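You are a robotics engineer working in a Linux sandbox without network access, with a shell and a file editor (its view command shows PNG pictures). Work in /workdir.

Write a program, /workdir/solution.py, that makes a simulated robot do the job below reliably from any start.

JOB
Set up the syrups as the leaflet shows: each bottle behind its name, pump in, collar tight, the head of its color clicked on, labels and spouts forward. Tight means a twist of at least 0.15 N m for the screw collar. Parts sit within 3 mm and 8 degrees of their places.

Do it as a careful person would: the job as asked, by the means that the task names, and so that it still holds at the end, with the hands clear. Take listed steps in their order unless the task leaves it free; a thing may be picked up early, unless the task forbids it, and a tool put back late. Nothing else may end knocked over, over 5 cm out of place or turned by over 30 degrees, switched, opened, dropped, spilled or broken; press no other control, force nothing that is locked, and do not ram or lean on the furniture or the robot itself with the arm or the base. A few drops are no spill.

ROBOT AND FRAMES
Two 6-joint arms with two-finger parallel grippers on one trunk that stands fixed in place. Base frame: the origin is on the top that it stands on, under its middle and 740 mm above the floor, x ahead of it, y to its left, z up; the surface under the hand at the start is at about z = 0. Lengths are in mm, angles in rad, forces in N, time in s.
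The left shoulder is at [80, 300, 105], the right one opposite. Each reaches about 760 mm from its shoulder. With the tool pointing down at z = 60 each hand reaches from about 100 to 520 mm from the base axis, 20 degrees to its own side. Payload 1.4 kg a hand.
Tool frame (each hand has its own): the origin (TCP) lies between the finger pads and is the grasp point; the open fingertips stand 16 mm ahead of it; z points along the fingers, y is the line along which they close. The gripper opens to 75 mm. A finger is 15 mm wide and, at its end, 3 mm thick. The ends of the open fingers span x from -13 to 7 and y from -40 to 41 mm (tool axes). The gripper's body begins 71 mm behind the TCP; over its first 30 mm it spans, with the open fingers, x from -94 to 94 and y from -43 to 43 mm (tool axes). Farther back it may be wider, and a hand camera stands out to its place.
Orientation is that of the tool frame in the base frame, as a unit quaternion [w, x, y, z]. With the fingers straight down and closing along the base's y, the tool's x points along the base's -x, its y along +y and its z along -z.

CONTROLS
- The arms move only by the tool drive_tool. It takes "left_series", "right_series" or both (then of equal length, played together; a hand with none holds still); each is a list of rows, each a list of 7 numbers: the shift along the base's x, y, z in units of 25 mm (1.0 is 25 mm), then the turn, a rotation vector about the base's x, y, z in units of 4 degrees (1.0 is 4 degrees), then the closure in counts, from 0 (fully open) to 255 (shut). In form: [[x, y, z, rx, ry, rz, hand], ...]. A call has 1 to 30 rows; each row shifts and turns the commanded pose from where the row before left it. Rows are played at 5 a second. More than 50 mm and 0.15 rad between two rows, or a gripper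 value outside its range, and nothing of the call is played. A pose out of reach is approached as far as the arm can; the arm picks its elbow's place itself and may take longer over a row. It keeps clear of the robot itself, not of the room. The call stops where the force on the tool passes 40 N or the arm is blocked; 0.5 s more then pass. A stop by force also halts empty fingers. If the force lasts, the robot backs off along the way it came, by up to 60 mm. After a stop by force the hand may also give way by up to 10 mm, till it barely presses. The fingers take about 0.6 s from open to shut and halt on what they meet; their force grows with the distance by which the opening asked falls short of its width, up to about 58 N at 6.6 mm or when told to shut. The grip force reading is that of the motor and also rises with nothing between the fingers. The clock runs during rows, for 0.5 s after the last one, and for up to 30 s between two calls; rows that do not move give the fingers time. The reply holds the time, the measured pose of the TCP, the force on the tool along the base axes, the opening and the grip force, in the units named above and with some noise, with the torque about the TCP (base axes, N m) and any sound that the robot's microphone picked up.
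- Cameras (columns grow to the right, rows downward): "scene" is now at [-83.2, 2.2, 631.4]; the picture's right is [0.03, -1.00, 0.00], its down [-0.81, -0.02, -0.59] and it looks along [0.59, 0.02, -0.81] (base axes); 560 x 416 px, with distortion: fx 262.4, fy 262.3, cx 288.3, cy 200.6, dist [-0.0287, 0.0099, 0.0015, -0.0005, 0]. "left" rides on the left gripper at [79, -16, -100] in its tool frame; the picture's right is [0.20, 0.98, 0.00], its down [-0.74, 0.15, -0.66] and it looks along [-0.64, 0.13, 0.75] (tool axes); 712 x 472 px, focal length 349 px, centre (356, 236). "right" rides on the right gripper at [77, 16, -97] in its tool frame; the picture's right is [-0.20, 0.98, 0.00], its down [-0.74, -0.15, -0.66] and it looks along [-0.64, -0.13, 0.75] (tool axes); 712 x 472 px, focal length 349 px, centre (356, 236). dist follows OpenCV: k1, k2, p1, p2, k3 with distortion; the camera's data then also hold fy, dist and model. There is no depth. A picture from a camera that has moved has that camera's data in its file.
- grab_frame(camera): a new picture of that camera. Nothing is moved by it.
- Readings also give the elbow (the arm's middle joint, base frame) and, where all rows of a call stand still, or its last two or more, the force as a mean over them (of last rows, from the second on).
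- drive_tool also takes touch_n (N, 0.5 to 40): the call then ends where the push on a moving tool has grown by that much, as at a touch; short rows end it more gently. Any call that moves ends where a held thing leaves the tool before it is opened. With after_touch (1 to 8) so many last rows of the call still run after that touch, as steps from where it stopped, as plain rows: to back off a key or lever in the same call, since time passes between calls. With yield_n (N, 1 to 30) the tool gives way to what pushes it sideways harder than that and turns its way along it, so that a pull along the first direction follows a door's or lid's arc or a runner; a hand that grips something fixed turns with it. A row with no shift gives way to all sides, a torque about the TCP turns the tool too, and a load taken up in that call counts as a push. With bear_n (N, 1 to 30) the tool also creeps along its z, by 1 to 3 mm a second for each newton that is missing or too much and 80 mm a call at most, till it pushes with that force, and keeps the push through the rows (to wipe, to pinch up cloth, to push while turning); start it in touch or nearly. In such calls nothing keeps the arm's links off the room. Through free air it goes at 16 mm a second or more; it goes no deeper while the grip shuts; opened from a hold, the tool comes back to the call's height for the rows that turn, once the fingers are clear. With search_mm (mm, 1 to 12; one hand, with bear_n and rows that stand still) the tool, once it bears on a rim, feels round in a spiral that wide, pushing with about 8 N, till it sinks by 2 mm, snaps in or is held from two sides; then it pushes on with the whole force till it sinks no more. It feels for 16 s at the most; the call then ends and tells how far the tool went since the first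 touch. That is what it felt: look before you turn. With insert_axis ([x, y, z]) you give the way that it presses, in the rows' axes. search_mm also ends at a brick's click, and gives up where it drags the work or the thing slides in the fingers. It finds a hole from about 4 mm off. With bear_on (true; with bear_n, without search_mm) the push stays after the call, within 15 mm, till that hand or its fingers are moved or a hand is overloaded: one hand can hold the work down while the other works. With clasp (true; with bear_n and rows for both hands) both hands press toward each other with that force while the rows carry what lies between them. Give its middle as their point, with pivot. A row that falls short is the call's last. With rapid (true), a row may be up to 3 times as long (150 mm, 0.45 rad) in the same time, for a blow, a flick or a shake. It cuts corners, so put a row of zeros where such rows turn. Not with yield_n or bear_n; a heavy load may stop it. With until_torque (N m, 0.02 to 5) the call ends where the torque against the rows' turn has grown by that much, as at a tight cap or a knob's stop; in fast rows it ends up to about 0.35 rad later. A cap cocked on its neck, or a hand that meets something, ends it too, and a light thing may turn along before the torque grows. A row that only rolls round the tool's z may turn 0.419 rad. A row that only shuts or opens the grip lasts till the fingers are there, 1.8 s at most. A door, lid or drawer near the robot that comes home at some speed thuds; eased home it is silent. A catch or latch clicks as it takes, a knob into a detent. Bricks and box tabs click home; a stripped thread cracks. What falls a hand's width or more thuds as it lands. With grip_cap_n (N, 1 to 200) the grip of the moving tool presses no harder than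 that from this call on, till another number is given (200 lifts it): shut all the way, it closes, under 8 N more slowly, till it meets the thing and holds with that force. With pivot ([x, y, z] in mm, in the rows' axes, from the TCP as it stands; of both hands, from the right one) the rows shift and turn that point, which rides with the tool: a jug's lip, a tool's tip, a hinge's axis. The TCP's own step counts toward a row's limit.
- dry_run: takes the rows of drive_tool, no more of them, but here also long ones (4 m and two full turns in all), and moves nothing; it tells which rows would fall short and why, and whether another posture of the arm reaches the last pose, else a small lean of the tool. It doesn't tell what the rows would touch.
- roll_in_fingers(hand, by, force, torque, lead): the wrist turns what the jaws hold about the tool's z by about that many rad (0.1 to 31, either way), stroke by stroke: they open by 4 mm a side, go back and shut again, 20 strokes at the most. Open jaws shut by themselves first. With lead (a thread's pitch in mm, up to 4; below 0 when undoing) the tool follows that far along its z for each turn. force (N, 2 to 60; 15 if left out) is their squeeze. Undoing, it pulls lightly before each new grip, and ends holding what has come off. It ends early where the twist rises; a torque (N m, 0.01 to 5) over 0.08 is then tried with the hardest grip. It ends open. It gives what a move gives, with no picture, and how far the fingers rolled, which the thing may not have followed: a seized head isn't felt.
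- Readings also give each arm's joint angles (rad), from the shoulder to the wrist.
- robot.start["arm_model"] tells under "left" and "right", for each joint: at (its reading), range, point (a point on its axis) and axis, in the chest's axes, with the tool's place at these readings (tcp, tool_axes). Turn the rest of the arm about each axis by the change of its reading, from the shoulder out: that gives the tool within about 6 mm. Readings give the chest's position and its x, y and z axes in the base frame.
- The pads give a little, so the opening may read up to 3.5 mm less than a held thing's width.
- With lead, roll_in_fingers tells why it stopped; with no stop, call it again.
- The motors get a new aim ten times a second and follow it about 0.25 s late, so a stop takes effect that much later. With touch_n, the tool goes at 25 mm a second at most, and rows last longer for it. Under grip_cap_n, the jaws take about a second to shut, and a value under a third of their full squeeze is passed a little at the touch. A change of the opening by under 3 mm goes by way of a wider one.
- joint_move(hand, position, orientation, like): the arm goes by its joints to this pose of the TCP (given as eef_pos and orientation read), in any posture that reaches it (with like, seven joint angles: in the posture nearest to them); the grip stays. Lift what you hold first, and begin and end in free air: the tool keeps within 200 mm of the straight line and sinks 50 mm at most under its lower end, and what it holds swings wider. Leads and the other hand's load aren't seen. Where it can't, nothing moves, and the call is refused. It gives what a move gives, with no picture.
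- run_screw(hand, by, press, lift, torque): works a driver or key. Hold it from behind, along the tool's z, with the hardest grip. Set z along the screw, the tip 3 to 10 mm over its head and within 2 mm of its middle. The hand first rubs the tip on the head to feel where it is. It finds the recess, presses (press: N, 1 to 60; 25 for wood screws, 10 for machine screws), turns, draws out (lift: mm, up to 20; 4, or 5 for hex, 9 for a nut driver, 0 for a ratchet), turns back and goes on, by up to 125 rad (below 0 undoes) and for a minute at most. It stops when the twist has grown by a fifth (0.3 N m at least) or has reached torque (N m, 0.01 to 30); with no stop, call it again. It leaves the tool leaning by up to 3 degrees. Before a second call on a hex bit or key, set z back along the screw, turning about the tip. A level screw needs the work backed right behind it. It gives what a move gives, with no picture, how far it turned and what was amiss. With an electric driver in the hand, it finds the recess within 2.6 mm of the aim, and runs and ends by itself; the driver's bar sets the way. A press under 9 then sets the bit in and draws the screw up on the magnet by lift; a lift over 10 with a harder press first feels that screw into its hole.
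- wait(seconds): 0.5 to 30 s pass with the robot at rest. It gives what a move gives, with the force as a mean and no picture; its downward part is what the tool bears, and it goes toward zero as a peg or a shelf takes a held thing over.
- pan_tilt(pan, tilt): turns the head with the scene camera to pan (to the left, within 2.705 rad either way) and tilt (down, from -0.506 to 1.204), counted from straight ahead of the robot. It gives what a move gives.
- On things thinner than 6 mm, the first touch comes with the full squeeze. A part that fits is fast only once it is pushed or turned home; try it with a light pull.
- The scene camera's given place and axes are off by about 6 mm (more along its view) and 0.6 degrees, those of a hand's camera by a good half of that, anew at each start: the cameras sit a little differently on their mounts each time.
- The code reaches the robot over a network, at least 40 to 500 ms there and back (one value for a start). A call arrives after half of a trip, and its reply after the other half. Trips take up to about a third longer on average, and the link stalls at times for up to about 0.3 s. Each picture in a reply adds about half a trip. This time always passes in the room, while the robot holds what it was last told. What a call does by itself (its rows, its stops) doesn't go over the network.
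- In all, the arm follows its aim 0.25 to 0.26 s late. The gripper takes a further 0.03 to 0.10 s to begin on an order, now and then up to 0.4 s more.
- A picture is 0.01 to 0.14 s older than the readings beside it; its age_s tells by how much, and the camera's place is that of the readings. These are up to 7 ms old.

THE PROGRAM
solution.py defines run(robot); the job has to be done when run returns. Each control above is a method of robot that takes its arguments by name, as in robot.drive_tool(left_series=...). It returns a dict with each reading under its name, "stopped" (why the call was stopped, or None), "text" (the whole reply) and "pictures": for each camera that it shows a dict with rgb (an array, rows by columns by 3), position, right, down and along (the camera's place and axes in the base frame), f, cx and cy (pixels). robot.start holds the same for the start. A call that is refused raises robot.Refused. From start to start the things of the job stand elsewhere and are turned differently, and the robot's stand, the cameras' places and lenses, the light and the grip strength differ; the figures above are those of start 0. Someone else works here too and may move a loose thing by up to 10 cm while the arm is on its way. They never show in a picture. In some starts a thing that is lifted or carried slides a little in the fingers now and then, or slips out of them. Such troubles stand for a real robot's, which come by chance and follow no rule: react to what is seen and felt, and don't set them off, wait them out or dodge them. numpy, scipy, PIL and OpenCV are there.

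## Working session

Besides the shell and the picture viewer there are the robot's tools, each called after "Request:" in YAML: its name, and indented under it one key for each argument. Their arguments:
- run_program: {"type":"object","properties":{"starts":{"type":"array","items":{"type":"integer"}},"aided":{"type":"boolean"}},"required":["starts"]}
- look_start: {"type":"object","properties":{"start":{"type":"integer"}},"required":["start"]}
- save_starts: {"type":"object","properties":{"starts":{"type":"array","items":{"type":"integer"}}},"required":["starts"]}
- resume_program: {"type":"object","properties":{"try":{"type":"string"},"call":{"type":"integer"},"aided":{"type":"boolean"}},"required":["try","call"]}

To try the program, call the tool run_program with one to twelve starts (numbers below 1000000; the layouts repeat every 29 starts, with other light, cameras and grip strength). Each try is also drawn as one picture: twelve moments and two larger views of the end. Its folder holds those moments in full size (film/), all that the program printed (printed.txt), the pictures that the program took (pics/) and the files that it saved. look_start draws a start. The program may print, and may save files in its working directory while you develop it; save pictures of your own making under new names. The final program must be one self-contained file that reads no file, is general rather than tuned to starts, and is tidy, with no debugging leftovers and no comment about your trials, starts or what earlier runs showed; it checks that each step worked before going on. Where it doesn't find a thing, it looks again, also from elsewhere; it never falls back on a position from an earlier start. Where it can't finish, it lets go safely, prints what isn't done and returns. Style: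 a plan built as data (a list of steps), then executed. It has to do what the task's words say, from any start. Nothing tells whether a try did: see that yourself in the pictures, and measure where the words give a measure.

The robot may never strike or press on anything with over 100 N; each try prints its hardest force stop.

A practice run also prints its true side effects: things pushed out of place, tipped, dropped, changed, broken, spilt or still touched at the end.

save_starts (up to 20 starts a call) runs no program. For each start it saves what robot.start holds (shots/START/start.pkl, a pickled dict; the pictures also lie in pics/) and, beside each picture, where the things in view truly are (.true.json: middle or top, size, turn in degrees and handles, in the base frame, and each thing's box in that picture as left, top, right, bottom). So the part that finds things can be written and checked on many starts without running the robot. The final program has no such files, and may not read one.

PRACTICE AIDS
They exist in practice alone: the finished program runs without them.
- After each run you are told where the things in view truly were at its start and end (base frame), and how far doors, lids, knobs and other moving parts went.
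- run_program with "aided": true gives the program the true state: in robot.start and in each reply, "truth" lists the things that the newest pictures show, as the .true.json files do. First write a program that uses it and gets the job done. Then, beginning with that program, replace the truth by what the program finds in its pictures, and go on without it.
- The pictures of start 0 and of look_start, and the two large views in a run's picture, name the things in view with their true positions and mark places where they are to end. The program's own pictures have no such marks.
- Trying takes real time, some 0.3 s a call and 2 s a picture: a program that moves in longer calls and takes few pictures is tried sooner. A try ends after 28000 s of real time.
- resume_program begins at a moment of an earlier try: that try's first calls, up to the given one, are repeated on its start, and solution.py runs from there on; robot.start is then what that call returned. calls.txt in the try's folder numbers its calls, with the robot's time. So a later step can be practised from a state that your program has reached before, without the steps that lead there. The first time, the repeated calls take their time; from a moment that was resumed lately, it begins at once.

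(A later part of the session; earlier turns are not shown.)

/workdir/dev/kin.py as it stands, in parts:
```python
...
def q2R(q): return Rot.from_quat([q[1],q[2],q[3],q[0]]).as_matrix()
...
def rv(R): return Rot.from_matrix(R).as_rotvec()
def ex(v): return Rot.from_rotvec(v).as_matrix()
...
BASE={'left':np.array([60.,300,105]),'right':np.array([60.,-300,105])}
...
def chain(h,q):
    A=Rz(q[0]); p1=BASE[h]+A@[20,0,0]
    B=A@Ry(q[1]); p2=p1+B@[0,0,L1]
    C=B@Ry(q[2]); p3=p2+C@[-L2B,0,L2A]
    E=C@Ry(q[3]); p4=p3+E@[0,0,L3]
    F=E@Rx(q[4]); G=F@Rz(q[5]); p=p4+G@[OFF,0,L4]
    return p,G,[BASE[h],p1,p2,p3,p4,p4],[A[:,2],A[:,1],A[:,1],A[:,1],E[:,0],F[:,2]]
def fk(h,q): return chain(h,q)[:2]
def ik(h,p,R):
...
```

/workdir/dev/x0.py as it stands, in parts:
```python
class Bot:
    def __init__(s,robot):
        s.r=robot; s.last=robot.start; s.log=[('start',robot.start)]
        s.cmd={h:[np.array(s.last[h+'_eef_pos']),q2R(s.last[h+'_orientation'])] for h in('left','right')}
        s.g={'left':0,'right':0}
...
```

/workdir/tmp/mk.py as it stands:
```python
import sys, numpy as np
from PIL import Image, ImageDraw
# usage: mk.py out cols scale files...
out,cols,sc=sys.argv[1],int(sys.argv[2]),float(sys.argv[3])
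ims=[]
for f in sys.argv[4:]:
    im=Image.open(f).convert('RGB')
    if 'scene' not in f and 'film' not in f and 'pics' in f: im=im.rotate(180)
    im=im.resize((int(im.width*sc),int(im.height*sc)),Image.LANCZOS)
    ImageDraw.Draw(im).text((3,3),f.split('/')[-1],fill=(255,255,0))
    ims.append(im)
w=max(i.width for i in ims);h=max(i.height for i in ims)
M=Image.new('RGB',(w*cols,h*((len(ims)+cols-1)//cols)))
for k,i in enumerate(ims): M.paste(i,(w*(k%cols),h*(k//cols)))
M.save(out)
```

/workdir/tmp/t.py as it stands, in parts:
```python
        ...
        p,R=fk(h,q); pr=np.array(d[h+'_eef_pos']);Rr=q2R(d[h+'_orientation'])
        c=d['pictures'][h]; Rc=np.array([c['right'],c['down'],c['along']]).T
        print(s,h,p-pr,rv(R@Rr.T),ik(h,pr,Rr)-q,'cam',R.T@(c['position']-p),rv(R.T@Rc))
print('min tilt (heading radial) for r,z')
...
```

Request:
run_program:
  starts: [0,22,13]
  aided: true

```text
start 0: the program ran to its end; ended at 101 s after 63 calls; force stops 0; side effects: none; picture: runs/005_start0/film.png
truly, at the start (base frame, mm): lemon syrup bottle middle [402.0, 411.0, 78.0], turned -87.0 degrees; syrup pump middle [476.0, -253.0, 94.0], turned -61.0 degrees; raspberry syrup bottle middle [473.0, 334.0, 78.0], turned -112.0 degrees; syrup pump middle [501.0, -296.0, 94.0], turned -61.0 degrees; mint syrup bottle middle [447.0, 219.0, 78.0], turned -87.0 degrees; syrup pump middle [525.0, -340.0, 94.0], turned -61.0 degrees; lavender syrup bottle middle [332.0, 252.0, 78.0], turned 129.0 degrees; syrup pump middle [550.0, -383.0, 94.0], turned -61.0 degrees; screw collar middle [215.0, -112.0, 10.0], turned -125.0 degrees; pump head middle [160.0, 4.0, 12.0], turned -93.0 degrees; screw collar middle [429.0, -160.0, 10.0],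 turned -122.0 degrees; pump head middle [173.0, 114.0, 12.0], turned 135.0 degrees; screw collar middle [380.0, -304.0, 10.0], turned -56.0 degrees; pump head middle [205.0, -181.0, 12.0], turned 3.0 degrees; screw collar middle [313.0, -440.0, 10.0], turned -109.0 degrees; pump head middle [223.0, 26.0, 12.0], turned 6.0 degrees
truly, at the end (base frame, mm): lemon syrup bottle middle [402.0, 411.0, 78.0], turned -87.0 degrees; syrup pump middle [476.0, -253.0, 94.0], turned -61.0 degrees; raspberry syrup bottle middle [473.0, 334.0, 78.0], turned -112.0 degrees; syrup pump middle [501.0, -296.0, 94.0], turned -61.0 degrees; mint syrup bottle middle [447.0, 219.0, 78.0], turned -87.0 degrees; syrup pump middle [525.0, -340.0, 94.0], turned -61.0 degrees; lavender syrup bottle middle [332.0, 252.0, 78.0], turned 129.0 degrees; syrup pump middle [550.0, -383.0, 94.0], turned -61.0 degrees; screw collar middle [215.0, -112.0, 10.0], turned -125.0 degrees; pump head middle [160.0, 4.0, 12.0], turned -93.0 degrees; screw collar middle [429.0, -160.0, 10.0], turned -122.0 degrees; pump head middle [173.0, 114.0, 12.0], turned 135.0 degrees; screw collar middle [380.0, -304.0, 10.0], turned -56.0 degrees; pump head middle [205.0, -181.0, 12.0], turned 3.0 degrees; screw collar middle [313.0, -440.0, 10.0], turned -109.0 degrees; pump head middle [223.0, 26.0, 12.0], turned 6.0 degrees
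t 46.6 err [ 2.9 -0.3  0.1] [ 0.1 -0.8  0.7] F [-5.8, -8.2, -2.8] T [0.0, -0.04, 0.03] w 75.0 0.1 []
skip (300, 0, 150) [0.81278857 0.60554658 0.93146459 1.60458148 0.         0.81278857]
34 right [280.  -0. 240.] t 50.2 err [-1.8  0.6 -1.2] [-0.1  0.8 -0.8] F [3.1, 4.6, 4.4] T [-0.03, 0.13, -0.02] w 75.0 0.0 []
35 right [ 150. -560.  240.] t 56.0 err [-1.2  1.6  1.8] [ 0.   0.1 -0.4] F [0.5, -1.6, 2.4] T [0.01, 0.05, -0.1] w 75.0 0.0 []
36 left [280.  -0. 200.] t 61.8 err [ 0.3 -1.7  1.1] [-0.7 -0.2 -0.5] F [-4.4, 5.8, -5.6] T [-0.07, 0.01, -0.09] w 75.2 0.0 []
skip (300, 0, 150) [-0.81278857  0.60554658  0.93146459  1.60458148 -0.         -0.81278857]
38 left [280.   0. 100.] t 64.8 err [-1.7  0.7  2.1] [ 0.3 -0.1 -0.9] F [-2.4, 2.0, 0.8] T [0.07, 0.03, -0.05] w 75.2 0.1 []
40 left [280.  50. 100.] t 67.1 err [-0.5  0.5 -0.7] [0.4 0.  0.5] F [2.4, -4.0, -0.3] T [0.08, 0.02, 0.0] w 75.2 0.2 []
42 left [300. 100. 120.] t 69.3 err [-0.3 -1.8 -1.7] [ 0.2 -0.2  0.6] F [4.6, -4.5, 1.2] T [0.0, -0.06, 0.09] w 75.2 0.1 []
44 left [250.   0. 120.] t 72.3 err [-3.4  0.4 -2.4] [ 0.5  0.9 -1. ] F [2.0, -2.2, -0.3] T [0.06, 0.09, -0.06] w 75.2 0.1 []
46 left [330.   0. 200.] t 74.5 err [ 2.8 -2.3 -0. ] [-0.5 -0.6  0.8] F [-4.5, 6.1, -5.9] T [-0.03, -0.08, 0.03] w 75.2 0.2 []
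48 left [330.   0. 230.] t 76.7 err [ 2.4 -1.7 -2.4] [ 0.5 -0.6 -0.4] F [-0.4, 0.0, -2.9] T [0.02, -0.11, 0.01] w 75.2 0.0 []
50 left [330.   0. 300.] t 79.2 err [-2.2  1.6 -2.2] [0.5 0.9 0.3] F [0.5, -0.3, -0.5] T [-0.01, 0.11, 0.05] w 75.2 0.1 []
52 left [350.  -0. 170.] t 81.7 err [-0.5 -0.6 -0.1] [ 0.1 -0.8 -0.6] F [-5.7, 5.5, -3.9] T [-0.02, -0.05, -0.02] w 75.2 0.0 []
54 left [350. -60. 170.] t 83.5 err [-4.4  0.6 -1.1] [ 0.4  0.7 -0.6] F [-2.7, 3.3, -2.6] T [0.05, 0.08, -0.06] w 75.2 0.1 []
56 left [200.   0. 100.] t 86.1 err [-0.8 -3.4 -0.8] [-0.4  0.5 -0.4] F [2.7, -6.2, 0.9] T [-0.02, 0.01, -0.07] w 75.2 0.2 []
58 left [200.   0. 150.] t 88.1 err [-1.3 -3.8 -3. ] [-0.3  0.2  0.6] F [0.3, 0.3, -2.8] T [-0.07, 0.05, 0.05] w 75.2 0.0 []
60 left [300. -60. 100.] t 90.7 err [1.9 0.4 0.4] [-0.2 -0.8 -0.8] F [-5.8, 7.8, -3.1] T [-0.01, -0.04, -0.04] w 75.2 0.0 []
skip (300, 0, 150) [-0.81278857  0.60554658  0.93146459  1.60458148 -0.         -0.81278857]
62 left [280.   0. 240.] t 94.5 err [-2.9  1.1 -2.4] [0.3 1.  0.3] F [4.0, -5.5, 5.6] T [-0.01, 0.13, 0.04] w 75.2 0.1 []
63 left [150. 560. 240.] t 100.4 err [-0.1  0.4  2.2] [0.2 0.2 0.4] F [1.3, 3.4, 3.7] T [0.01, 0.02, 0.04] w 75.2 0.0 []

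start 22: the program ran to its end; ended at 88 s after 63 calls; force stops 0; side effects: none; picture: runs/005_start22/film.png
truly, at the start (base frame, mm): lemon syrup bottle middle [405.0, 405.0, 78.0], turned 167.0 degrees; syrup pump middle [463.0, -262.0, 94.0], turned -87.0 degrees; raspberry syrup bottle middle [499.0, 341.0, 78.0], turned -116.0 degrees; syrup pump middle [465.0, -312.0, 94.0], turned -87.0 degrees; mint syrup bottle middle [470.0, 141.0, 78.0], turned -74.0 degrees; syrup pump middle [468.0, -362.0, 94.0], turned -87.0 degrees; lavender syrup bottle middle [396.0, 237.0, 78.0], turned -118.0 degrees; syrup pump middle [470.0, -412.0, 94.0], turned -87.0 degrees; screw collar middle [371.0, -193.0, 10.0], turned -83.0 degrees; pump head middle [206.0, 25.0, 12.0], turned -79.0 degrees; screw collar middle [472.0, -174.0, 10.0], turned -133.0 degrees; pump head middle [201.0, 111.0, 12.0], turned -52.0 degrees; screw collar middle [358.0, -274.0, 10.0], turned -60.0 degrees; pump head middle [263.0, -156.0, 12.0], turned -113.0 degrees; screw collar middle [275.0, -281.0, 10.0], turned -121.0 degrees; pump head middle [294.0, 60.0, 12.0], turned -172.0 degrees
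truly, at the end (base frame, mm): lemon syrup bottle middle [405.0, 405.0, 78.0], turned 167.0 degrees; syrup pump middle [463.0, -262.0, 94.0], turned -87.0 degrees; raspberry syrup bottle middle [499.0, 341.0, 78.0], turned -116.0 degrees; syrup pump middle [465.0, -312.0, 94.0], turned -87.0 degrees; mint syrup bottle middle [470.0, 141.0, 78.0], turned -74.0 degrees; syrup pump middle [468.0, -362.0, 94.0], turned -87.0 degrees; lavender syrup bottle middle [396.0, 237.0, 78.0], turned -118.0 degrees; syrup pump middle [470.0, -412.0, 94.0], turned -87.0 degrees; screw collar middle [371.0, -193.0, 10.0], turned -83.0 degrees; pump head middle [206.0, 25.0, 12.0], turned -79.0 degrees; screw collar middle [472.0, -174.0, 10.0], turned -133.0 degrees; pump head middle [201.0, 111.0, 12.0], turned -52.0 degrees; screw collar middle [358.0, -274.0, 10.0], turned -60.0 degrees; pump head middle [263.0, -156.0, 12.0], turned -113.0 degrees; screw collar middle [275.0, -281.0, 10.0], turned -121.0 degrees; pump head middle [294.0, 60.0, 12.0], turned -172.0 degrees
0. 100.] t 40.2 err [ 2.  -1.2 -0.2] [ 0.1 -0.9  0.5] F [-5.8, -7.4, -2.9] T [0.0, -0.09, 0.0] w 74.8 0.1 []
skip (300, 0, 150) [0.81278857 0.60554658 0.93146459 1.60458148 0.         0.81278857]
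34 right [280.  -0. 240.] t 43.5 err [-1.4 -1.  -2.2] [-0.5  1.  -0.7] F [0.5, 0.5, -1.6] T [-0.04, 0.02, 0.0] w 74.8 0.0 []
35 right [ 150. -560.  240.] t 49.1 err [-1.7 -2.9 -0.7] [ 0.1  0.2 -0.4] F [0.9, -3.8, 4.1] T [0.01, 0.06, -0.06] w 74.8 0.1 []
36 left [280.  -0. 200.] t 54.8 err [-0.6 -2.5  0.6] [-0.4  0.1 -0.6] F [-4.3, 6.0, -5.8] T [-0.1, -0.01, -0.08] w 74.8 0.0 []
skip (300, 0, 150) [-0.81278857  0.60554658  0.93146459  1.60458148 -0.         -0.81278857]
38 left [280.   0. 100.] t 57.4 err [-0.3  0.8  1.4] [ 0.3 -0.2 -0.8] F [-0.1, 0.2, 1.6] T [0.06, -0.03, -0.06] w 74.8 0.1 []
40 left [280.  50. 100.] t 59.3 err [-0.5 -0.3 -1. ] [0.5 0.1 0.8] F [4.6, -5.1, 1.7] T [0.03, 0.01, 0.06] w 74.8 0.0 []
42 left [300. 100. 120.] t 61.1 err [ 0.1 -2.2 -1. ] [ 0.2 -0.4  1. ] F [4.1, -4.4, 0.6] T [0.0, -0.05, 0.09] w 74.8 0.0 []
44 left [250.   0. 120.] t 63.8 err [-1.6  0.9 -1.1] [ 0.2  0.8 -0.9] F [1.8, -3.6, 1.0] T [0.05, 0.1, -0.07] w 74.8 0.0 []
46 left [330.   0. 200.] t 65.7 err [-0.8  0.1  1.7] [-0.4 -0.6  1. ] F [-4.6, 5.5, -5.1] T [-0.03, -0.08, 0.06] w 74.8 0.1 []
48 left [330.   0. 230.] t 67.5 err [ 1.5 -0.1 -1.8] [ 0.6 -0.6 -0.6] F [3.0, -2.8, 0.3] T [0.02, -0.1, -0.03] w 74.8 0.0 []
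50 left [330.   0. 300.] t 69.2 err [-1.5  1.  -0.9] [0.4 1.2 0.6] F [4.3, -3.9, 5.1] T [0.05, 0.06, 0.04] w 74.8 0.0 []
52 left [350.  -0. 170.] t 71.5 err [ 2.9 -0.8  2. ] [-0.1 -1.1 -0.6] F [-0.7, 0.3, 1.7] T [0.0, -0.09, -0.06] w 74.8 0.1 []
54 left [350. -60. 170.] t 72.8 err [-3.5  1.1 -3.4] [ 0.5  0.8 -0.6] F [3.9, -3.5, 1.3] T [0.05, 0.09, -0.08] w 74.8 0.0 []
56 left [200.   0. 100.] t 75.0 err [-0.4 -2.   1.8] [-0.3  0.6 -0.6] F [-0.1, 0.8, -1.8] T [-0.1, 0.03, -0.07] w 74.8 0.1 []
58 left [200.   0. 150.] t 76.7 err [-0.6 -2.2 -0.8] [-0.4  0.7  0.9] F [1.1, 0.2, -2.7] T [-0.06, 0.04, 0.03] w 74.8 0.0 []
60 left [300. -60. 100.] t 79.1 err [1.5 1.6 0.6] [-0.1 -0.5 -0.7] F [-5.6, 7.2, -3.6] T [0.05, -0.04, -0.05] w 74.8 0.0 []
skip (300, 0, 150) [-0.81278857  0.60554658  0.93146459  1.60458148 -0.         -0.81278857]
62 left [280.   0. 240.] t 82.3 err [-2.2  0.2 -1.9] [0.1 1.  0.8] F [2.4, -1.2, 0.3] T [0.07, 0.09, 0.03] w 74.8 0.0 []
63 left [150. 560. 240.] t 87.9 err [-1.1  0.5 -0.1] [-0.3  0.3  0.5] F [1.6, 3.2, 3.9] T [-0.04, 0.07, 0.1] w 74.8 0.0 []

start 13: the program ran to its end; ended at 96 s after 63 calls; force stops 0; side effects: none; picture: runs/005_start13/film.png
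truly, at the start (base frame, mm): lemon syrup bottle middle [361.0, 502.0, 78.0], turned 54.0 degrees; syrup pump middle [489.0, -129.0, 94.0], turned -89.0 degrees; raspberry syrup bottle middle [451.0, 426.0, 78.0], turned -131.0 degrees; syrup pump middle [489.0, -179.0, 94.0], turned -89.0 degrees; mint syrup bottle middle [488.0, 241.0, 78.0], turned -99.0 degrees; syrup pump middle [490.0, -229.0, 94.0], turned -89.0 degrees; lavender syrup bottle middle [337.0, 286.0, 78.0], turned -103.0 degrees; syrup pump middle [490.0, -279.0, 94.0], turned -89.0 degrees; screw collar middle [321.0, -143.0, 10.0], turned -107.0 degrees; pump head middle [251.0, -9.0, 12.0], turned -146.0 degrees; screw collar middle [309.0, -251.0, 10.0], turned 114.0 degrees; pump head middle [156.0, 103.0, 12.0], turned -98.0 degrees; screw collar middle [393.0, -244.0, 10.0], turned -78.0 degrees; pump head middle [242.0, -84.0, 12.0], turned 51.0 degrees; screw collar middle [270.0, -340.0, 10.0], turned -73.0 degrees; pump head middle [251.0, 124.0, 12.0], turned -78.0 degrees
truly, at the end (base frame, mm): lemon syrup bottle middle [361.0, 502.0, 78.0], turned 54.0 degrees; syrup pump middle [489.0, -129.0, 94.0], turned -89.0 degrees; raspberry syrup bottle middle [451.0, 426.0, 78.0], turned -131.0 degrees; syrup pump middle [489.0, -179.0, 94.0], turned -89.0 degrees; mint syrup bottle middle [488.0, 241.0, 78.0], turned -99.0 degrees; syrup pump middle [490.0, -229.0, 94.0], turned -89.0 degrees; lavender syrup bottle middle [337.0, 286.0, 78.0], turned -103.0 degrees; syrup pump middle [490.0, -279.0, 94.0], turned -89.0 degrees; screw collar middle [321.0, -143.0, 10.0], turned -107.0 degrees; pump head middle [251.0, -9.0, 12.0], turned -146.0 degrees; screw collar middle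 [309.0, -251.0, 10.0], turned 114.0 degrees; pump head middle [156.0, 103.0, 12.0], turned -98.0 degrees; screw collar middle [393.0, -244.0, 10.0], turned -78.0 degrees; pump head middle [242.0, -84.0, 12.0], turned 51.0 degrees; screw collar middle [270.0, -340.0, 10.0], turned -73.0 degrees; pump head middle [251.0, 124.0, 12.0], turned -78.0 degrees
 44.9 err [-0.4  1.3  1.6] [ 0.1 -0.8  0.5] F [-5.4, -8.1, -3.3] T [-0.01, -0.12, 0.04] w 75.1 0.0 []
skip (300, 0, 150) [0.81278857 0.60554658 0.93146459 1.60458148 0.         0.81278857]
34 right [280.  -0. 240.] t 48.5 err [-2.3 -1.4 -1.2] [-0.3  1.  -0.4] F [3.8, 4.2, 4.9] T [-0.02, 0.1, -0.04] w 75.1 0.0 []
35 right [ 150. -560.  240.] t 54.2 err [-1.4  1.3 -2.8] [ 0.7  0.3 -0.5] F [1.3, -2.9, 3.0] T [0.06, 0.05, -0.08] w 75.1 0.0 []
36 left [280.  -0. 200.] t 60.0 err [ 0.7 -0.3  1.3] [-0.5 -0.3 -0.6] F [2.0, -2.2, 2.9] T [-0.08, -0.01, -0.1] w 75.1 0.0 []
skip (300, 0, 150) [-0.81278857  0.60554658  0.93146459  1.60458148 -0.         -0.81278857]
38 left [280.   0. 100.] t 62.8 err [-1.8  1.1  1. ] [ 0.3 -0.3 -0.9] F [-0.5, -0.7, 2.3] T [0.09, 0.01, -0.06] w 75.1 0.1 []
40 left [280.  50. 100.] t 64.9 err [-1.9  1.8 -1.9] [0.7 0.2 0.9] F [2.7, -3.5, 1.1] T [0.07, 0.01, 0.05] w 75.1 0.0 []
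42 left [300. 100. 120.] t 66.9 err [-0.1 -2.3 -0.9] [ 0.1 -0.6  0.8] F [4.5, -5.2, 1.8] T [0.01, -0.05, 0.09] w 75.1 0.0 []
44 left [250.   0. 120.] t 69.7 err [-4.3  1.7 -0.6] [ 0.5  0.9 -1.1] F [3.6, -5.6, 2.4] T [0.03, 0.12, -0.06] w 75.1 0.0 []
46 left [330.   0. 200.] t 71.8 err [ 1.2 -0.2  2.4] [-0.5 -0.7  0.8] F [-4.2, 6.8, -5.7] T [-0.04, -0.1, 0.05] w 75.1 0.1 []
48 left [330.   0. 230.] t 73.8 err [ 3.3 -0.3 -2.8] [ 0.8 -0.9 -0.3] F [0.2, -1.4, -3.1] T [0.02, -0.12, -0.05] w 75.1 0.0 []
50 left [330.   0. 300.] t 75.8 err [-1.9  0.3 -4.7] [0.2 1.  0.4] F [3.8, -3.3, 6.2] T [0.01, 0.11, 0.04] w 75.1 0.1 []
52 left [350.  -0. 170.] t 78.3 err [ 3.8 -1.   3.4] [-0.1 -1.1 -0.5] F [-2.0, 0.7, 0.6] T [0.06, -0.11, -0.02] w 75.1 0.0 []
54 left [350. -60. 170.] t 79.9 err [-0.8  1.  -0.1] [ 0.5  0.6 -0.7] F [2.1, -3.6, 3.5] T [0.05, 0.07, -0.02] w 75.1 0.2 []
56 left [200.   0. 100.] t 82.4 err [-0.4 -1.4 -2. ] [-0.2  0.2 -0.8] F [2.5, -5.4, 0.8] T [-0.04, 0.02, -0.1] w 75.1 0.1 []
58 left [200.   0. 150.] t 84.2 err [-0.7 -3.  -2.5] [-0.6  0.4  0.7] F [-0.3, -0.4, -2.5] T [-0.09, 0.06, 0.02] w 75.1 0.0 []
60 left [300. -60. 100.] t 86.7 err [ 0.6 -0.9  1. ] [ 0.3 -1.  -0.7] F [-5.7, 7.6, -2.9] T [0.0, -0.12, -0.06] w 75.1 0.2 []
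skip (300, 0, 150) [-0.81278857  0.60554658  0.93146459  1.60458148 -0.         -0.81278857]
62 left [280.   0. 240.] t 90.2 err [-2.4 -0.5 -1. ] [0.1 1.1 0.6] F [3.5, -5.8, 5.3] T [0.03, 0.11, 0.03] w 75.1 0.1 []
63 left [150. 560. 240.] t 95.9 err [-1.6 -1.3 -1.4] [-0.4  0.5  0.6] F [1.7, 4.5, 4.1] T [-0.08, 0.07, 0.11] w 75.1 0.0 []
```

```bash
cd /workdir; ls runs
```

```text
002_start1
004_start0
005_start0
005_start13
005_start22
```

```bash
cd /workdir; ls runs/005_start0/pics/*.png | xargs -n1 basename | tr '\n' ' '; python3 tmp/mk.py tmp/a.png 2 1 $(ls runs/005_start0/pics/*_right.png | sed -n '2p;3p;7p;12p') $(ls runs/005_start0/pics/*_left.png | sed -n '2p;11p')
```

```text
000_left.png 000_right.png 000_scene.png 009_scene.png 012_right.png 014_right.png 017_right.png 019_right.png 022_right.png 024_right.png 026_right.png 029_right.png 031_right.png 033_right.png 036_right.png 038_right.png 040_right.png 047_left.png 049_left.png 052_left.png 054_left.png 057_left.png 059_left.png 061_left.png 064_left.png 066_left.png 068_left.png 071_left.png 073_left.png 075_left.png 
```

View /workdir/tmp/a.png

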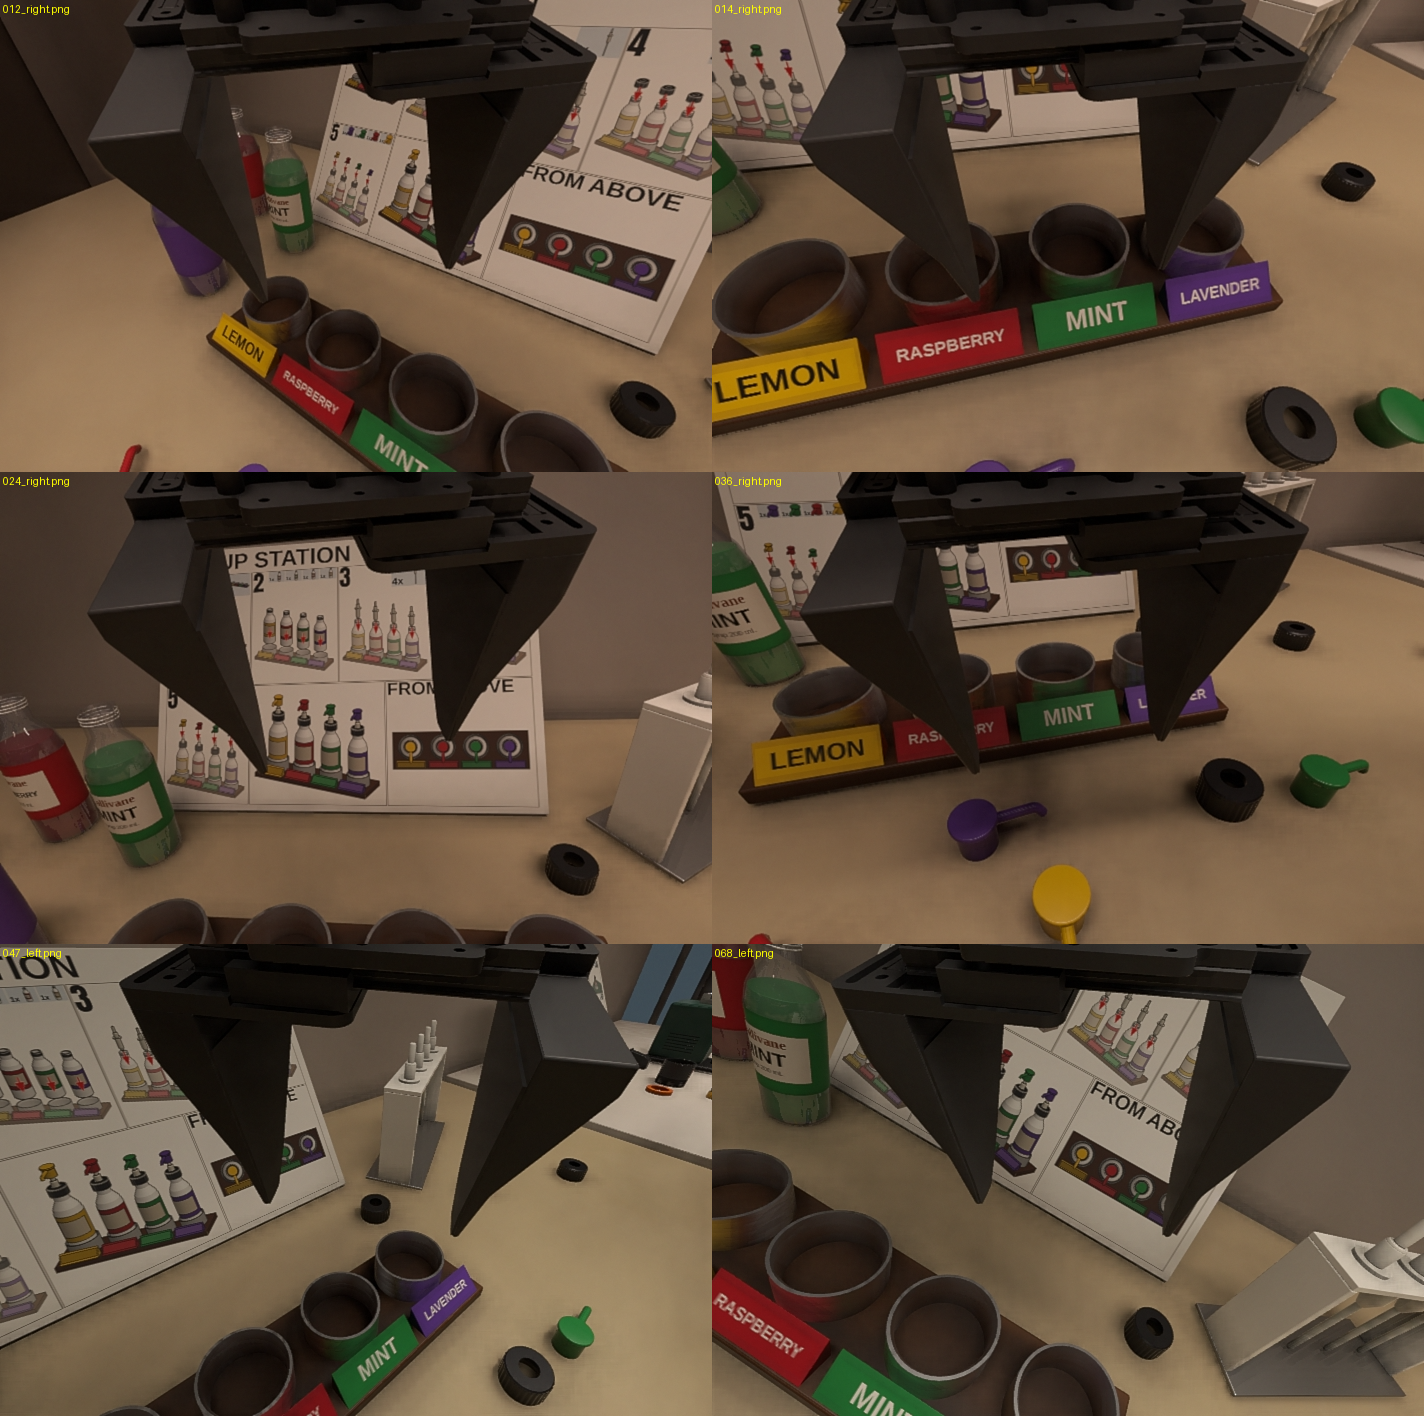

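```bash
cd /workdir; cat > dev/ba.py <<'E'
exec(open('/workdir/dev/kin.py').read())
import cv2,sys,scipy.sparse as sp, scipy.sparse.linalg as spl
np.set_printoptions(precision=2,suppress=True,linewidth=220)
def load(run):
    log=pickle.load(open(f'/workdir/runs/{run}/log.pkl','rb')); V=[]
    for e in log:
        if e[0]=='pic' and e[1]!='scene':
            c=e[2]['pictures'][e[1]]; h=e[1]; r=e[3]
            V.append(dict(h=h,rgb=c['rgb'],p=np.array(c['position']),R=np.array([c['right'],c['down'],c['along']]).T,f=c['f'],c=np.array([c['cx'],c['cy']]),q=ik(h,np.array(r[h+'_eef_pos']),q2R(r[h+'_orientation'])),r=r,truth=e[2].get('truth')))
    return log,V
def proj(v,X,p=None,R=None):
    Y=(X-(v['p'] if p is None else p))@(v['R'] if R is None else R); return Y[...,:2]/Y[...,2:]*v['f']+v['c']
def ray(v,uv,R=None):
    d=np.concatenate([(uv-v['c'])/v['f'],np.ones(uv.shape[:-1]+(1,))],-1)@(v['R'] if R is None else R).T; return d/np.linalg.norm(d,axis=-1,keepdims=True)
def tracks(V):
    masks={}
    for h in('left','right'):
        s=[cv2.GaussianBlur(v['rgb'],(5,5),0).astype(float) for v in V if v['h']==h]
        if not s: continue
        s=np.array(s); m=((s[...,0]-s[...,2]).max(0)<24).astype(np.uint8)
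        masks[h]=(1-cv2.dilate(m,np.ones((15,15))))*255
    sift=cv2.SIFT_create(2500,contrastThreshold=0.015,enable_precise_upscale=True)
    for v in V:
        g=cv2.cvtColor(v['rgb'],cv2.COLOR_RGB2GRAY)
        k,d=sift.detectAndCompute(g,masks[v['h']]); v['uv']=np.array([a.pt for a in k]); v['d']=np.sqrt(d/d.sum(1,keepdims=True))
    par={}
    def find(a):
        while par.setdefault(a,a)!=a: a=par[a]
        return a
    bf=cv2.BFMatcher()
    for i in range(len(V)):
        for j in range(i):
            m=[a for a,b in bf.knnMatch(V[i]['d'],V[j]['d'],2) if a.distance<0.75*b.distance]
            if len(m)<15: continue
            I=np.array([a.queryIdx for a in m]);J=np.array([a.trainIdx for a in m])
            K=np.array([[V[i]['f'],0,356],[0,V[i]['f'],236],[0,0,1]])
            E,ok=cv2.findEssentialMat(V[i]['uv'][I],V[j]['uv'][J],K,cv2.RANSAC,0.999,1.0)
            if ok is None or ok.sum()<15: continue
            for a,b in zip(I[ok.ravel()>0],J[ok.ravel()>0]): par[find((i,a))]=find((j,b))
    T={}
    for a in list(par): T.setdefault(find(a),[]).append(a)
    return [t for t in T.values() if len(t)>=3 and len({a[0] for a in t})==len(t)]
def skew(v): 
    z=np.zeros(len(v)); return np.stack([np.stack([z,-v[:,2],v[:,1]],1),np.stack([v[:,2],z,-v[:,0]],1),np.stack([-v[:,1],v[:,0],z],1)],1)
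def ba(V,T,intr=True):
    X=[];obs=[]
    for t in T:
        A=np.zeros((3,3));b=np.zeros(3)
        for i,a in t:
            d=ray(V[i],V[i]['uv'][a]);M=np.eye(3)-np.outer(d,d);A+=M;b+=M@V[i]['p']
        if np.linalg.eigvalsh(A)[0]<0.03: continue
        x=np.linalg.solve(A,b)
        if not(100<x[0]<1000) or min(((x-V[i]['p'])@V[i]['R'])[2] for i,a in t)<60: continue
        for i,a in t: obs.append((i,len(X),*V[i]['uv'][a]))
        X.append(x)
    X=np.array(X);obs=np.array(obs);ci=obs[:,0].astype(int);pi=obs[:,1].astype(int);uv=obs[:,2:]
    n=len(V);P=np.array([v['p'] for v in V]);R=np.array([Rot.from_matrix(v['R']).as_matrix() for v in V]);P0=P.copy();R0=R.copy()
    hi=np.array([v['h']=='right' for v in V]).astype(int)[ci]
    K=np.zeros((2,4)); f0=np.array([v['f'] for v in V])[ci]
    for it in range(40):
        d=X[pi]-P[ci];Y=np.einsum('nij,ni->nj',R[ci],d);xy=Y[:,:2]/Y[:,2:];r2=(xy**2).sum(1)
        f=f0+K[hi,0]
        res=xy*(f*(1+K[hi,3]*r2))[:,None]+[356,236]+K[hi,1:3]-uv
        e=np.linalg.norm(res,axis=1);s=max(0.6,20*0.7**it);w=1/np.sqrt(1+(e/s)**2)/0.4
        JY=np.zeros((len(uv),2,3));JY[:,0,0]=JY[:,1,1]=f/Y[:,2];JY[:,:,2]=-xy*(f/Y[:,2])[:,None]
        JX=JY@R[ci].transpose(0,2,1);Jr=JX@skew(d)
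        JK=np.zeros((len(uv),2,4));JK[:,:,0]=xy;JK[:,0,1]=JK[:,1,2]=1;JK[:,:,3]=xy*(f*r2)[:,None]
        Jall=np.concatenate([-JX,Jr,JX,JK],2)*w[:,None,None]
        N=6*n+3*len(X)+8
        cols=np.concatenate([6*ci[:,None]+np.arange(6),6*n+3*pi[:,None]+np.arange(3),N-8+4*hi[:,None]+np.arange(4)],1)
        J=sp.csr_matrix((Jall.ravel(),(np.repeat(np.arange(2*len(uv)),13),np.repeat(cols,2,0).ravel())),shape=(2*len(uv),N))
        pw=np.concatenate([np.tile([1/15]*3+[1/0.1]*3,n),np.full(3*len(X),1e-2),np.tile([.1,.1,.1,10] if intr else [1e4]*4,2)])
        pr=np.concatenate([np.hstack([P-P0,rv(R@R0.transpose(0,2,1))]).ravel(),np.zeros(3*len(X)),(K-[0,-.5,-.5,0]).ravel()])
        dx=-spl.spsolve((J.T@J+sp.diags(pw**2)).tocsc(),J.T@(res*w[:,None]).ravel()+pw**2*pr)
        c=dx[:6*n].reshape(n,6);P+=c[:,:3];R=ex(c[:,3:])@R;X+=dx[6*n:-8].reshape(-1,3);K+=dx[-8:].reshape(2,4)
    print('pts',len(X),'obs',len(uv),'median',np.median(e),'K',np.round(K,3).tolist(), 'f',set(f0))
    for i,v in enumerate(V): v['pt'],v['Rt'],v['n']=P[i],R[i],int(((ci==i)&(e<1)).sum())
    good=np.bincount(pi,e>1.2)==0
    return X[good]
if __name__=='__main__':
  for run in sys.argv[1:]:
    log,V=load(run);X=ba(V,tracks(V))
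    for v in V: print(v['h'][0],v['n'],v['q'],v['pt']-v['p'],rv(v['Rt']@v['R'].T)/D)
    for v in V: v.pop('d')
    pickle.dump((V,X),open(f'/workdir/tmp/ba_{run}.pkl','wb'))
E
time python3 dev/ba.py 005_start0; python3 dev/ba.py 005_start22 005_start13 | grep pts
```

```text
pts 683 obs 3798 median 0.18995267003275063 K [[1.443, -0.584, 0.252, 0.002], [1.508, -0.172, 0.024, 0.002]] f {np.float64(349.0)}
r 152 [0.94 0.37 1.07 1.43 0.01 0.06] [-0.09 -8.93  4.91] [-2.1   1.09 -1.08]
r 138 [0.85 0.5  1.29 1.35 0.01 0.84] [2.78 0.64 4.89] [-2.84  0.23 -0.81]
r 136 [0.8  0.39 1.46 1.29 0.   0.38] [ 3.04 -0.3   7.7 ] [-2.75  0.41 -0.91]
r 80 [ 0.72  0.32  1.47  1.34  0.   -0.14] [ 4.05 -1.16  9.24] [-2.27  0.68 -0.91]
r 216 [1.05 0.24 1.56 1.17 0.29 1.01] [ 2.58 -4.64  0.51] [-1.99 -0.02 -0.93]
r 125 [0.87 0.35 1.11 1.29 0.22 0.5 ] [-3.47 -2.23  0.29] [-1.43  0.97 -1.01]
r 158 [ 0.76  0.31  1.08  1.31 -0.    0.75] [-0.47  0.33  1.38] [-1.92  1.85 -1.03]
r 134 [0.78 0.15 1.09 1.18 0.   0.53] [-2.28 -3.94 -2.84] [-1.2   2.6  -1.14]
r 171 [ 0.71  0.43  1.12  1.31 -0.01  0.96] [1.15 3.4  2.99] [-2.25  1.44 -1.07]
r 193 [0.82 0.44 1.17 1.12 0.01 1.07] [-0.65  0.28  1.53] [-2.1   1.78 -1.14]
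r 113 [1.1  0.23 1.65 1.17 0.15 1.08] [ 4.58 -5.47  1.71] [-2.51 -0.34 -0.95]
r 98 [1.14 0.18 1.52 1.25 0.18 0.79] [ 3.17 -8.14  1.4 ] [-2.23 -0.02 -1.24]
r 95 [0.89 0.73 0.93 1.47 0.01 1.22] [3.92 1.62 2.09] [-3.04  0.03 -1.08]
l 77 [-0.94  0.38  1.05  1.44 -0.01 -0.06] [0.42 5.6  0.26] [ 2.25 -0.46  0.37]
l 142 [-0.85  0.5   1.28  1.36 -0.01 -0.84] [-1.65  1.68 -0.42] [ 2.08 -0.39  0.05]
l 148 [-0.8   0.4   1.45  1.3  -0.   -0.38] [-2.17  2.69  2.08] [ 2.   -0.21  0.11]
l 77 [-0.72  0.33  1.47  1.34 -0.    0.14] [-1.99  3.38  3.72] [ 1.78 -0.06  0.07]
l 165 [-1.05  0.24  1.57  1.16 -0.29 -1.  ] [-0.73  1.11 -3.61] [ 2.64 -0.39  0.4 ]
l 149 [-0.88  0.36  1.11  1.28 -0.22 -0.5 ] [-1.76  4.02 -1.86] [2.7  0.04 0.92]
l 140 [-0.76  0.32  1.07  1.31 -0.   -0.75] [-3.39  1.73 -5.96] [ 2.65 -0.26  0.74]
l 144 [-0.78  0.15  1.08  1.2   0.   -0.53] [ -4.73   2.6  -10.16] [ 2.79 -0.61  1.21]
l 113 [-0.71  0.44  1.12  1.31  0.01 -0.96] [-4.33  1.31 -3.89] [ 2.4  -0.19  0.46]
l 126 [-0.82  0.44  1.16  1.12 -0.   -1.07] [-2.08  2.54 -6.04] [ 2.57 -0.23  0.63]
l 73 [-1.1   0.24  1.64  1.18 -0.14 -1.08] [ 0.66 -0.4  -3.08] [ 2.39 -0.65  0.25]
l 140 [-1.14  0.18  1.52  1.25 -0.18 -0.78] [ 1.57  0.57 -3.35] [ 2.52 -0.76  0.64]
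l 111 [-0.89  0.72  0.94  1.47 -0.01 -1.22] [ 1.29  1.61 -3.04] [ 2.18 -0.51  0.3 ]
pts 398 obs 2165 median 0.18326266602637853 K [[2.346, -0.714, 0.332, 0.003], [2.713, -0.38, 0.106, 0.003]] f {np.float64(349.0)}
pts 704 obs 3955 median 0.1921807468921864 K [[-1.047, -0.499, -0.507, -0.002], [-0.736, -0.368, -0.3, -0.001]] f {np.float64(349.0)}
real	0m53.447s
user	0m54.071s
sys	0m1.510s
```

```bash
cd /workdir; cat > dev/fitm.py <<'E'
exec(open('/workdir/dev/ba.py').read().split("if __name__")[0])
from scipy.optimize import least_squares
def gtorque(h,q):
    p,G,P,A=chain(h,q)
    m=[(1.47,(P[1]+P[2])/2,1),(0.98,(P[2]+P[3])/2,2),(0.47,(P[3]+P[4])/2,3),(0.4,P[4],4),(0.7,P[4]+G@[15,0,75],5)]
    return np.array([sum(np.cross((c-P[j])/1000,[0,0,-9.81*k])@A[j] for k,c,l in m if l>=j) for j in range(6)])
for run in sys.argv[1:]:
    V,X=pickle.load(open(f'/workdir/tmp/ba_{run}.pkl','rb'))
    log=pickle.load(open(f'/workdir/runs/{run}/log.pkl','rb'))
    k=0;prev={};dirs={}
    for e in log:
        if e[0]=='move':
            q=ik(e[1],e[2],e[3]); dirs[e[1]]=np.clip((q-prev.get(e[1],q))/0.03,-1,1); prev[e[1]]=q
        if e[0]=='pic' and e[1]!='scene': V[k]['dir']=dirs[e[1]]; V[k]['qc']=prev[e[1]];k+=1
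    for v in V:
        p,R=fk(v['h'],v['q']); v['mp']=R.T@(v['p']-p); v['mR']=R.T@v['R']; v['tau']=gtorque(v['h'],v['q'])
    for h in('left','right'):
        W=[v for v in V if v['h']==h]
        mp=np.mean([v['mp'] for v in W],0);mR=Rot.from_matrix([v['mR'] for v in W]).mean().as_matrix()
        print(h,'mount',mp,np.std([v['mp'] for v in W],0),np.std([rv(v['mR']@mR.T)/D for v in W],0))
        for v in W:
            v['mp'],v['mR']=mp,mR; R=Rot.from_matrix(v['R']@mR.T).as_matrix(); v['q']=ik(h,v['p']-R@mp,R)
    for name,use in [('tool6',[0,1,0,0,0]),('off+mount',[1,1,0,0,0]),('off+mount+sag',[1,1,1,0,0]),('off+mount+play',[1,1,0,1,0]),('off+mount+base',[1,1,0,0,1]),('off+mount+sag+play',[1,1,1,1,0])]:
        sig=np.concatenate([np.tile(np.concatenate([np.full(6,3*use[0]),np.array([4,4,4,.4,.4,.4])*use[1]*(10 if name=='tool6' else 1),np.array([0,.3,.3,1,1,1])*use[2],np.full(6,.5*use[3]),np.array([5,5,5,2,2,2])*use[4]]),2),[30,30,30,5,5,5,5]])
        def res(z,full=False):
            x=z*sig;g=x[-7:];o=[]
            for v in V:
                a=x[30:60] if v['h']=='right' else x[:30]
                p,R=fk(v['h'],v['q']+(a[:6]+a[12:18]*v['tau']+a[18:24]*v['dir'])*D)
                p=p+R@(v['mp']+a[6:9]);R=R@ex(a[9:12]*D)@v['mR']
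                B=ex(a[27:30]*D);p=B@(p-BASE[v['h']])+BASE[v['h']]+a[24:27];R=B@R
                G=ex(g[3:6]*D);c=np.array([300,0,200])
                o.append(np.r_[(G@(v['pt']-c)*(1+g[6]/100)+c+g[:3]-p)/0.5,rv(G@v['Rt']@R.T)/D/0.08])
            return np.array(o) if full else np.r_[np.ravel(o),z]
        s=least_squares(res,np.zeros(len(sig)),max_nfev=8);x=s.x*sig;o=res(s.x,True)*[.5,.5,.5,.08,.08,.08]
        print(run,name,'rms',np.sqrt((o**2).mean(0)),'gauge',x[-7:])
        if name in('off+mount','off+mount+sag+play'):
            for a in (x[:30],x[30:60]): print('    off',a[:6],'mount',a[6:12],'sag',a[12:18],'play',a[18:24])
E
python3 dev/fitm.py 005_start0 005_start22 005_start13
```

```text
left mount [ 78.55 -16.29 -99.54] [0.33 0.54 0.37] [0.06 0.13 0.18]
right mount [ 76.68  17.1  -97.1 ] [0.57 0.51 0.37] [0.09 0.09 0.22]
005_start0 tool6 rms [1.51 1.43 2.37 0.4  0.89 0.23] gauge [-6.2   1.78  5.87  0.27 -0.18 -2.22  1.9 ]
005_start0 off+mount rms [0.59 0.36 0.6  0.1  0.17 0.11] gauge [-10.33  -2.1    3.61  -0.19   0.4   -2.77   1.68]
    off [-1.07  0.15  0.08  1.41 -1.02  1.53] mount [ 6.1  -0.1  -5.2  -0.05 -0.12  0.01] sag [-0.  0. -0. -0. -0. -0.] play [-0.  0. -0. -0. -0. -0.]
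    off [-0.2   0.09  0.45  2.59  0.97  3.47] mount [  6.5    2.32 -10.03   0.14  -0.39   0.03] sag [ 0. -0.  0. -0. -0. -0.] play [ 0.  0. -0.  0. -0.  0.]
005_start0 off+mount+sag rms [0.55 0.37 0.56 0.05 0.1  0.12] gauge [-10.36  -1.82   1.27  -0.18   0.52  -2.76   1.78]
005_start0 off+mount+play rms [0.59 0.32 0.61 0.09 0.15 0.09] gauge [-10.48  -1.67   3.29  -0.15   0.48  -2.76   1.48]
005_start0 off+mount+base rms [0.53 0.38 0.56 0.09 0.16 0.12] gauge [-10.86  -1.7    4.72  -0.23   0.22  -2.7    1.35]
005_start0 off+mount+sag+play rms [0.52 0.32 0.49 0.04 0.1  0.1 ] gauge [-10.38  -1.4    0.32  -0.15   0.65  -2.75   1.81]
    off [-0.96 -0.22  0.01  1.08 -0.89  1.58] mount [ 6.81  0.13 -3.84 -0.01 -0.02  0.01] sag [0.   0.04 0.08 0.48 1.35 0.29] play [ 0.   -0.04  0.01  0.01 -0.06 -0.04]
    off [-0.25  0.14  0.27  2.08  0.79  3.47] mount [ 7.23  2.32 -9.61  0.08 -0.33  0.03] sag [ 0.    0.02  0.09  0.46  1.09 -0.09] play [-0.06 -0.04 -0.01 -0.02 -0.08 -0.06]
left mount [ 78.38 -15.91 -99.55] [0.33 0.56 0.23] [0.07 0.07 0.1 ]
right mount [  79.74   18.2  -100.1 ] [0.64 0.35 0.34] [0.08 0.06 0.14]
005_start22 tool6 rms [3.03 2.32 2.28 0.59 0.4  0.42] gauge [ 0.06 -0.54  7.69 -0.07  0.4  -0.98 -0.34]
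005_start22 off+mount rms [0.51 0.49 0.58 0.13 0.21 0.14] gauge [-2.95 -6.13 -0.71 -0.79  2.53 -1.87 -0.41]
    off [-0.42 -0.39  0.95  0.7   1.82 -0.1 ] mount [-5.8   1.17  0.62 -0.04 -0.31 -0.01] sag [-0.  0.  0.  0. -0.  0.] play [-0. -0. -0. -0. -0. -0.]
    off [-1.66  0.23 -0.27  3.8  -1.98  2.16] mount [ 0.02 -0.81  0.88  0.28  0.28  0.06] sag [-0. -0.  0. -0.  0.  0.] play [ 0.  0.  0.  0.  0. -0.]
005_start22 off+mount+sag rms [0.5  0.49 0.51 0.07 0.14 0.13] gauge [-2.98 -7.   -3.67 -0.81  2.69 -1.92 -0.25]
005_start22 off+mount+play rms [0.57 0.47 0.53 0.12 0.17 0.11] gauge [-3.11 -6.75 -1.29 -0.84  2.66 -1.9  -0.74]
005_start22 off+mount+base rms [0.47 0.43 0.52 0.13 0.2  0.13] gauge [-3.44 -5.59 -0.58 -0.65  2.22 -1.69 -0.13]
005_start22 off+mount+sag+play rms [0.55 0.45 0.39 0.08 0.11 0.1 ] gauge [-3.04 -7.39 -4.35 -0.84  2.84 -1.94 -0.45]
    off [-0.44 -0.28  0.13  0.31  2.   -0.11] mount [-5.39  1.18  1.27  0.06 -0.27 -0.01] sag [-0.    0.02  0.2   0.35  0.14  0.65] play [-0.07 -0.05 -0.07 -0.09 -0.07 -0.04]
    off [-1.86 -0.27 -0.73  3.43 -2.12  2.08] mount [ 0.68 -1.08  2.43  0.23  0.42  0.06] sag [-0.    0.05  0.18  0.56  2.22 -0.44] play [-0.04 -0.03 -0.04 -0.04 -0.1  -0.09]
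left mount [ 78.5  -15.77 -99.61] [0.48 0.62 0.28] [0.09 0.11 0.18]
right mount [  80.01   17.98 -100.11] [0.55 0.41 0.32] [0.06 0.08 0.2 ]
005_start13 tool6 rms [2.26 1.89 2.24 0.39 0.76 0.35] gauge [ 5.93 -0.33 -5.74 -0.55  0.21  1.54  0.29]
005_start13 off+mount rms [0.48 0.47 0.59 0.08 0.15 0.1 ] gauge [ 9.21 -8.29 -0.61 -1.38 -1.11  0.45  0.89]
    off [-1.16  0.04 -0.18 -3.46  0.42 -4.6 ] mount [-5.    3.76  3.98  0.12  0.14 -0.15] sag [-0.  0.  0. -0.  0.  0.] play [ 0. -0. -0.  0.  0. -0.]
    off [-1.07 -0.53  0.66 -1.97  0.73  0.45] mount [-2.11  0.62  0.84  0.21  0.11 -0.01] sag [ 0. -0.  0. -0.  0. -0.] play [ 0. -0.  0.  0. -0. -0.]
005_start13 off+mount+sag rms [0.49 0.45 0.53 0.06 0.1  0.1 ] gauge [ 8.94 -7.9  -1.66 -1.35 -1.    0.47  0.94]
005_start13 off+mount+play rms [0.48 0.46 0.57 0.08 0.11 0.08] gauge [ 9.   -8.21 -1.22 -1.36 -0.95  0.46  0.75]
005_start13 off+mount+base rms [0.4  0.45 0.52 0.06 0.09 0.11] gauge [ 8.02 -7.83  0.18 -1.52 -1.45  0.46  0.81]
005_start13 off+mount+sag+play rms [0.49 0.44 0.42 0.06 0.08 0.08] gauge [ 8.94 -7.97 -3.   -1.36 -0.83  0.47  0.99]
    off [-1.07 -0.41 -0.41 -3.66  0.59 -4.6 ] mount [-4.27  3.91  4.72  0.12  0.28 -0.15] sag [0.   0.06 0.09 0.22 1.91 0.7 ] play [-0.05 -0.05  0.02  0.   -0.14 -0.07]
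    off [-1.09 -0.8   0.34 -2.18  0.55  0.47] mount [-1.57  0.53  1.32  0.19  0.2  -0.01] sag [0.   0.05 0.1  0.1  0.95 0.77] play [-0.02 -0.06 -0.02 -0.01 -0.08 -0.06]
```

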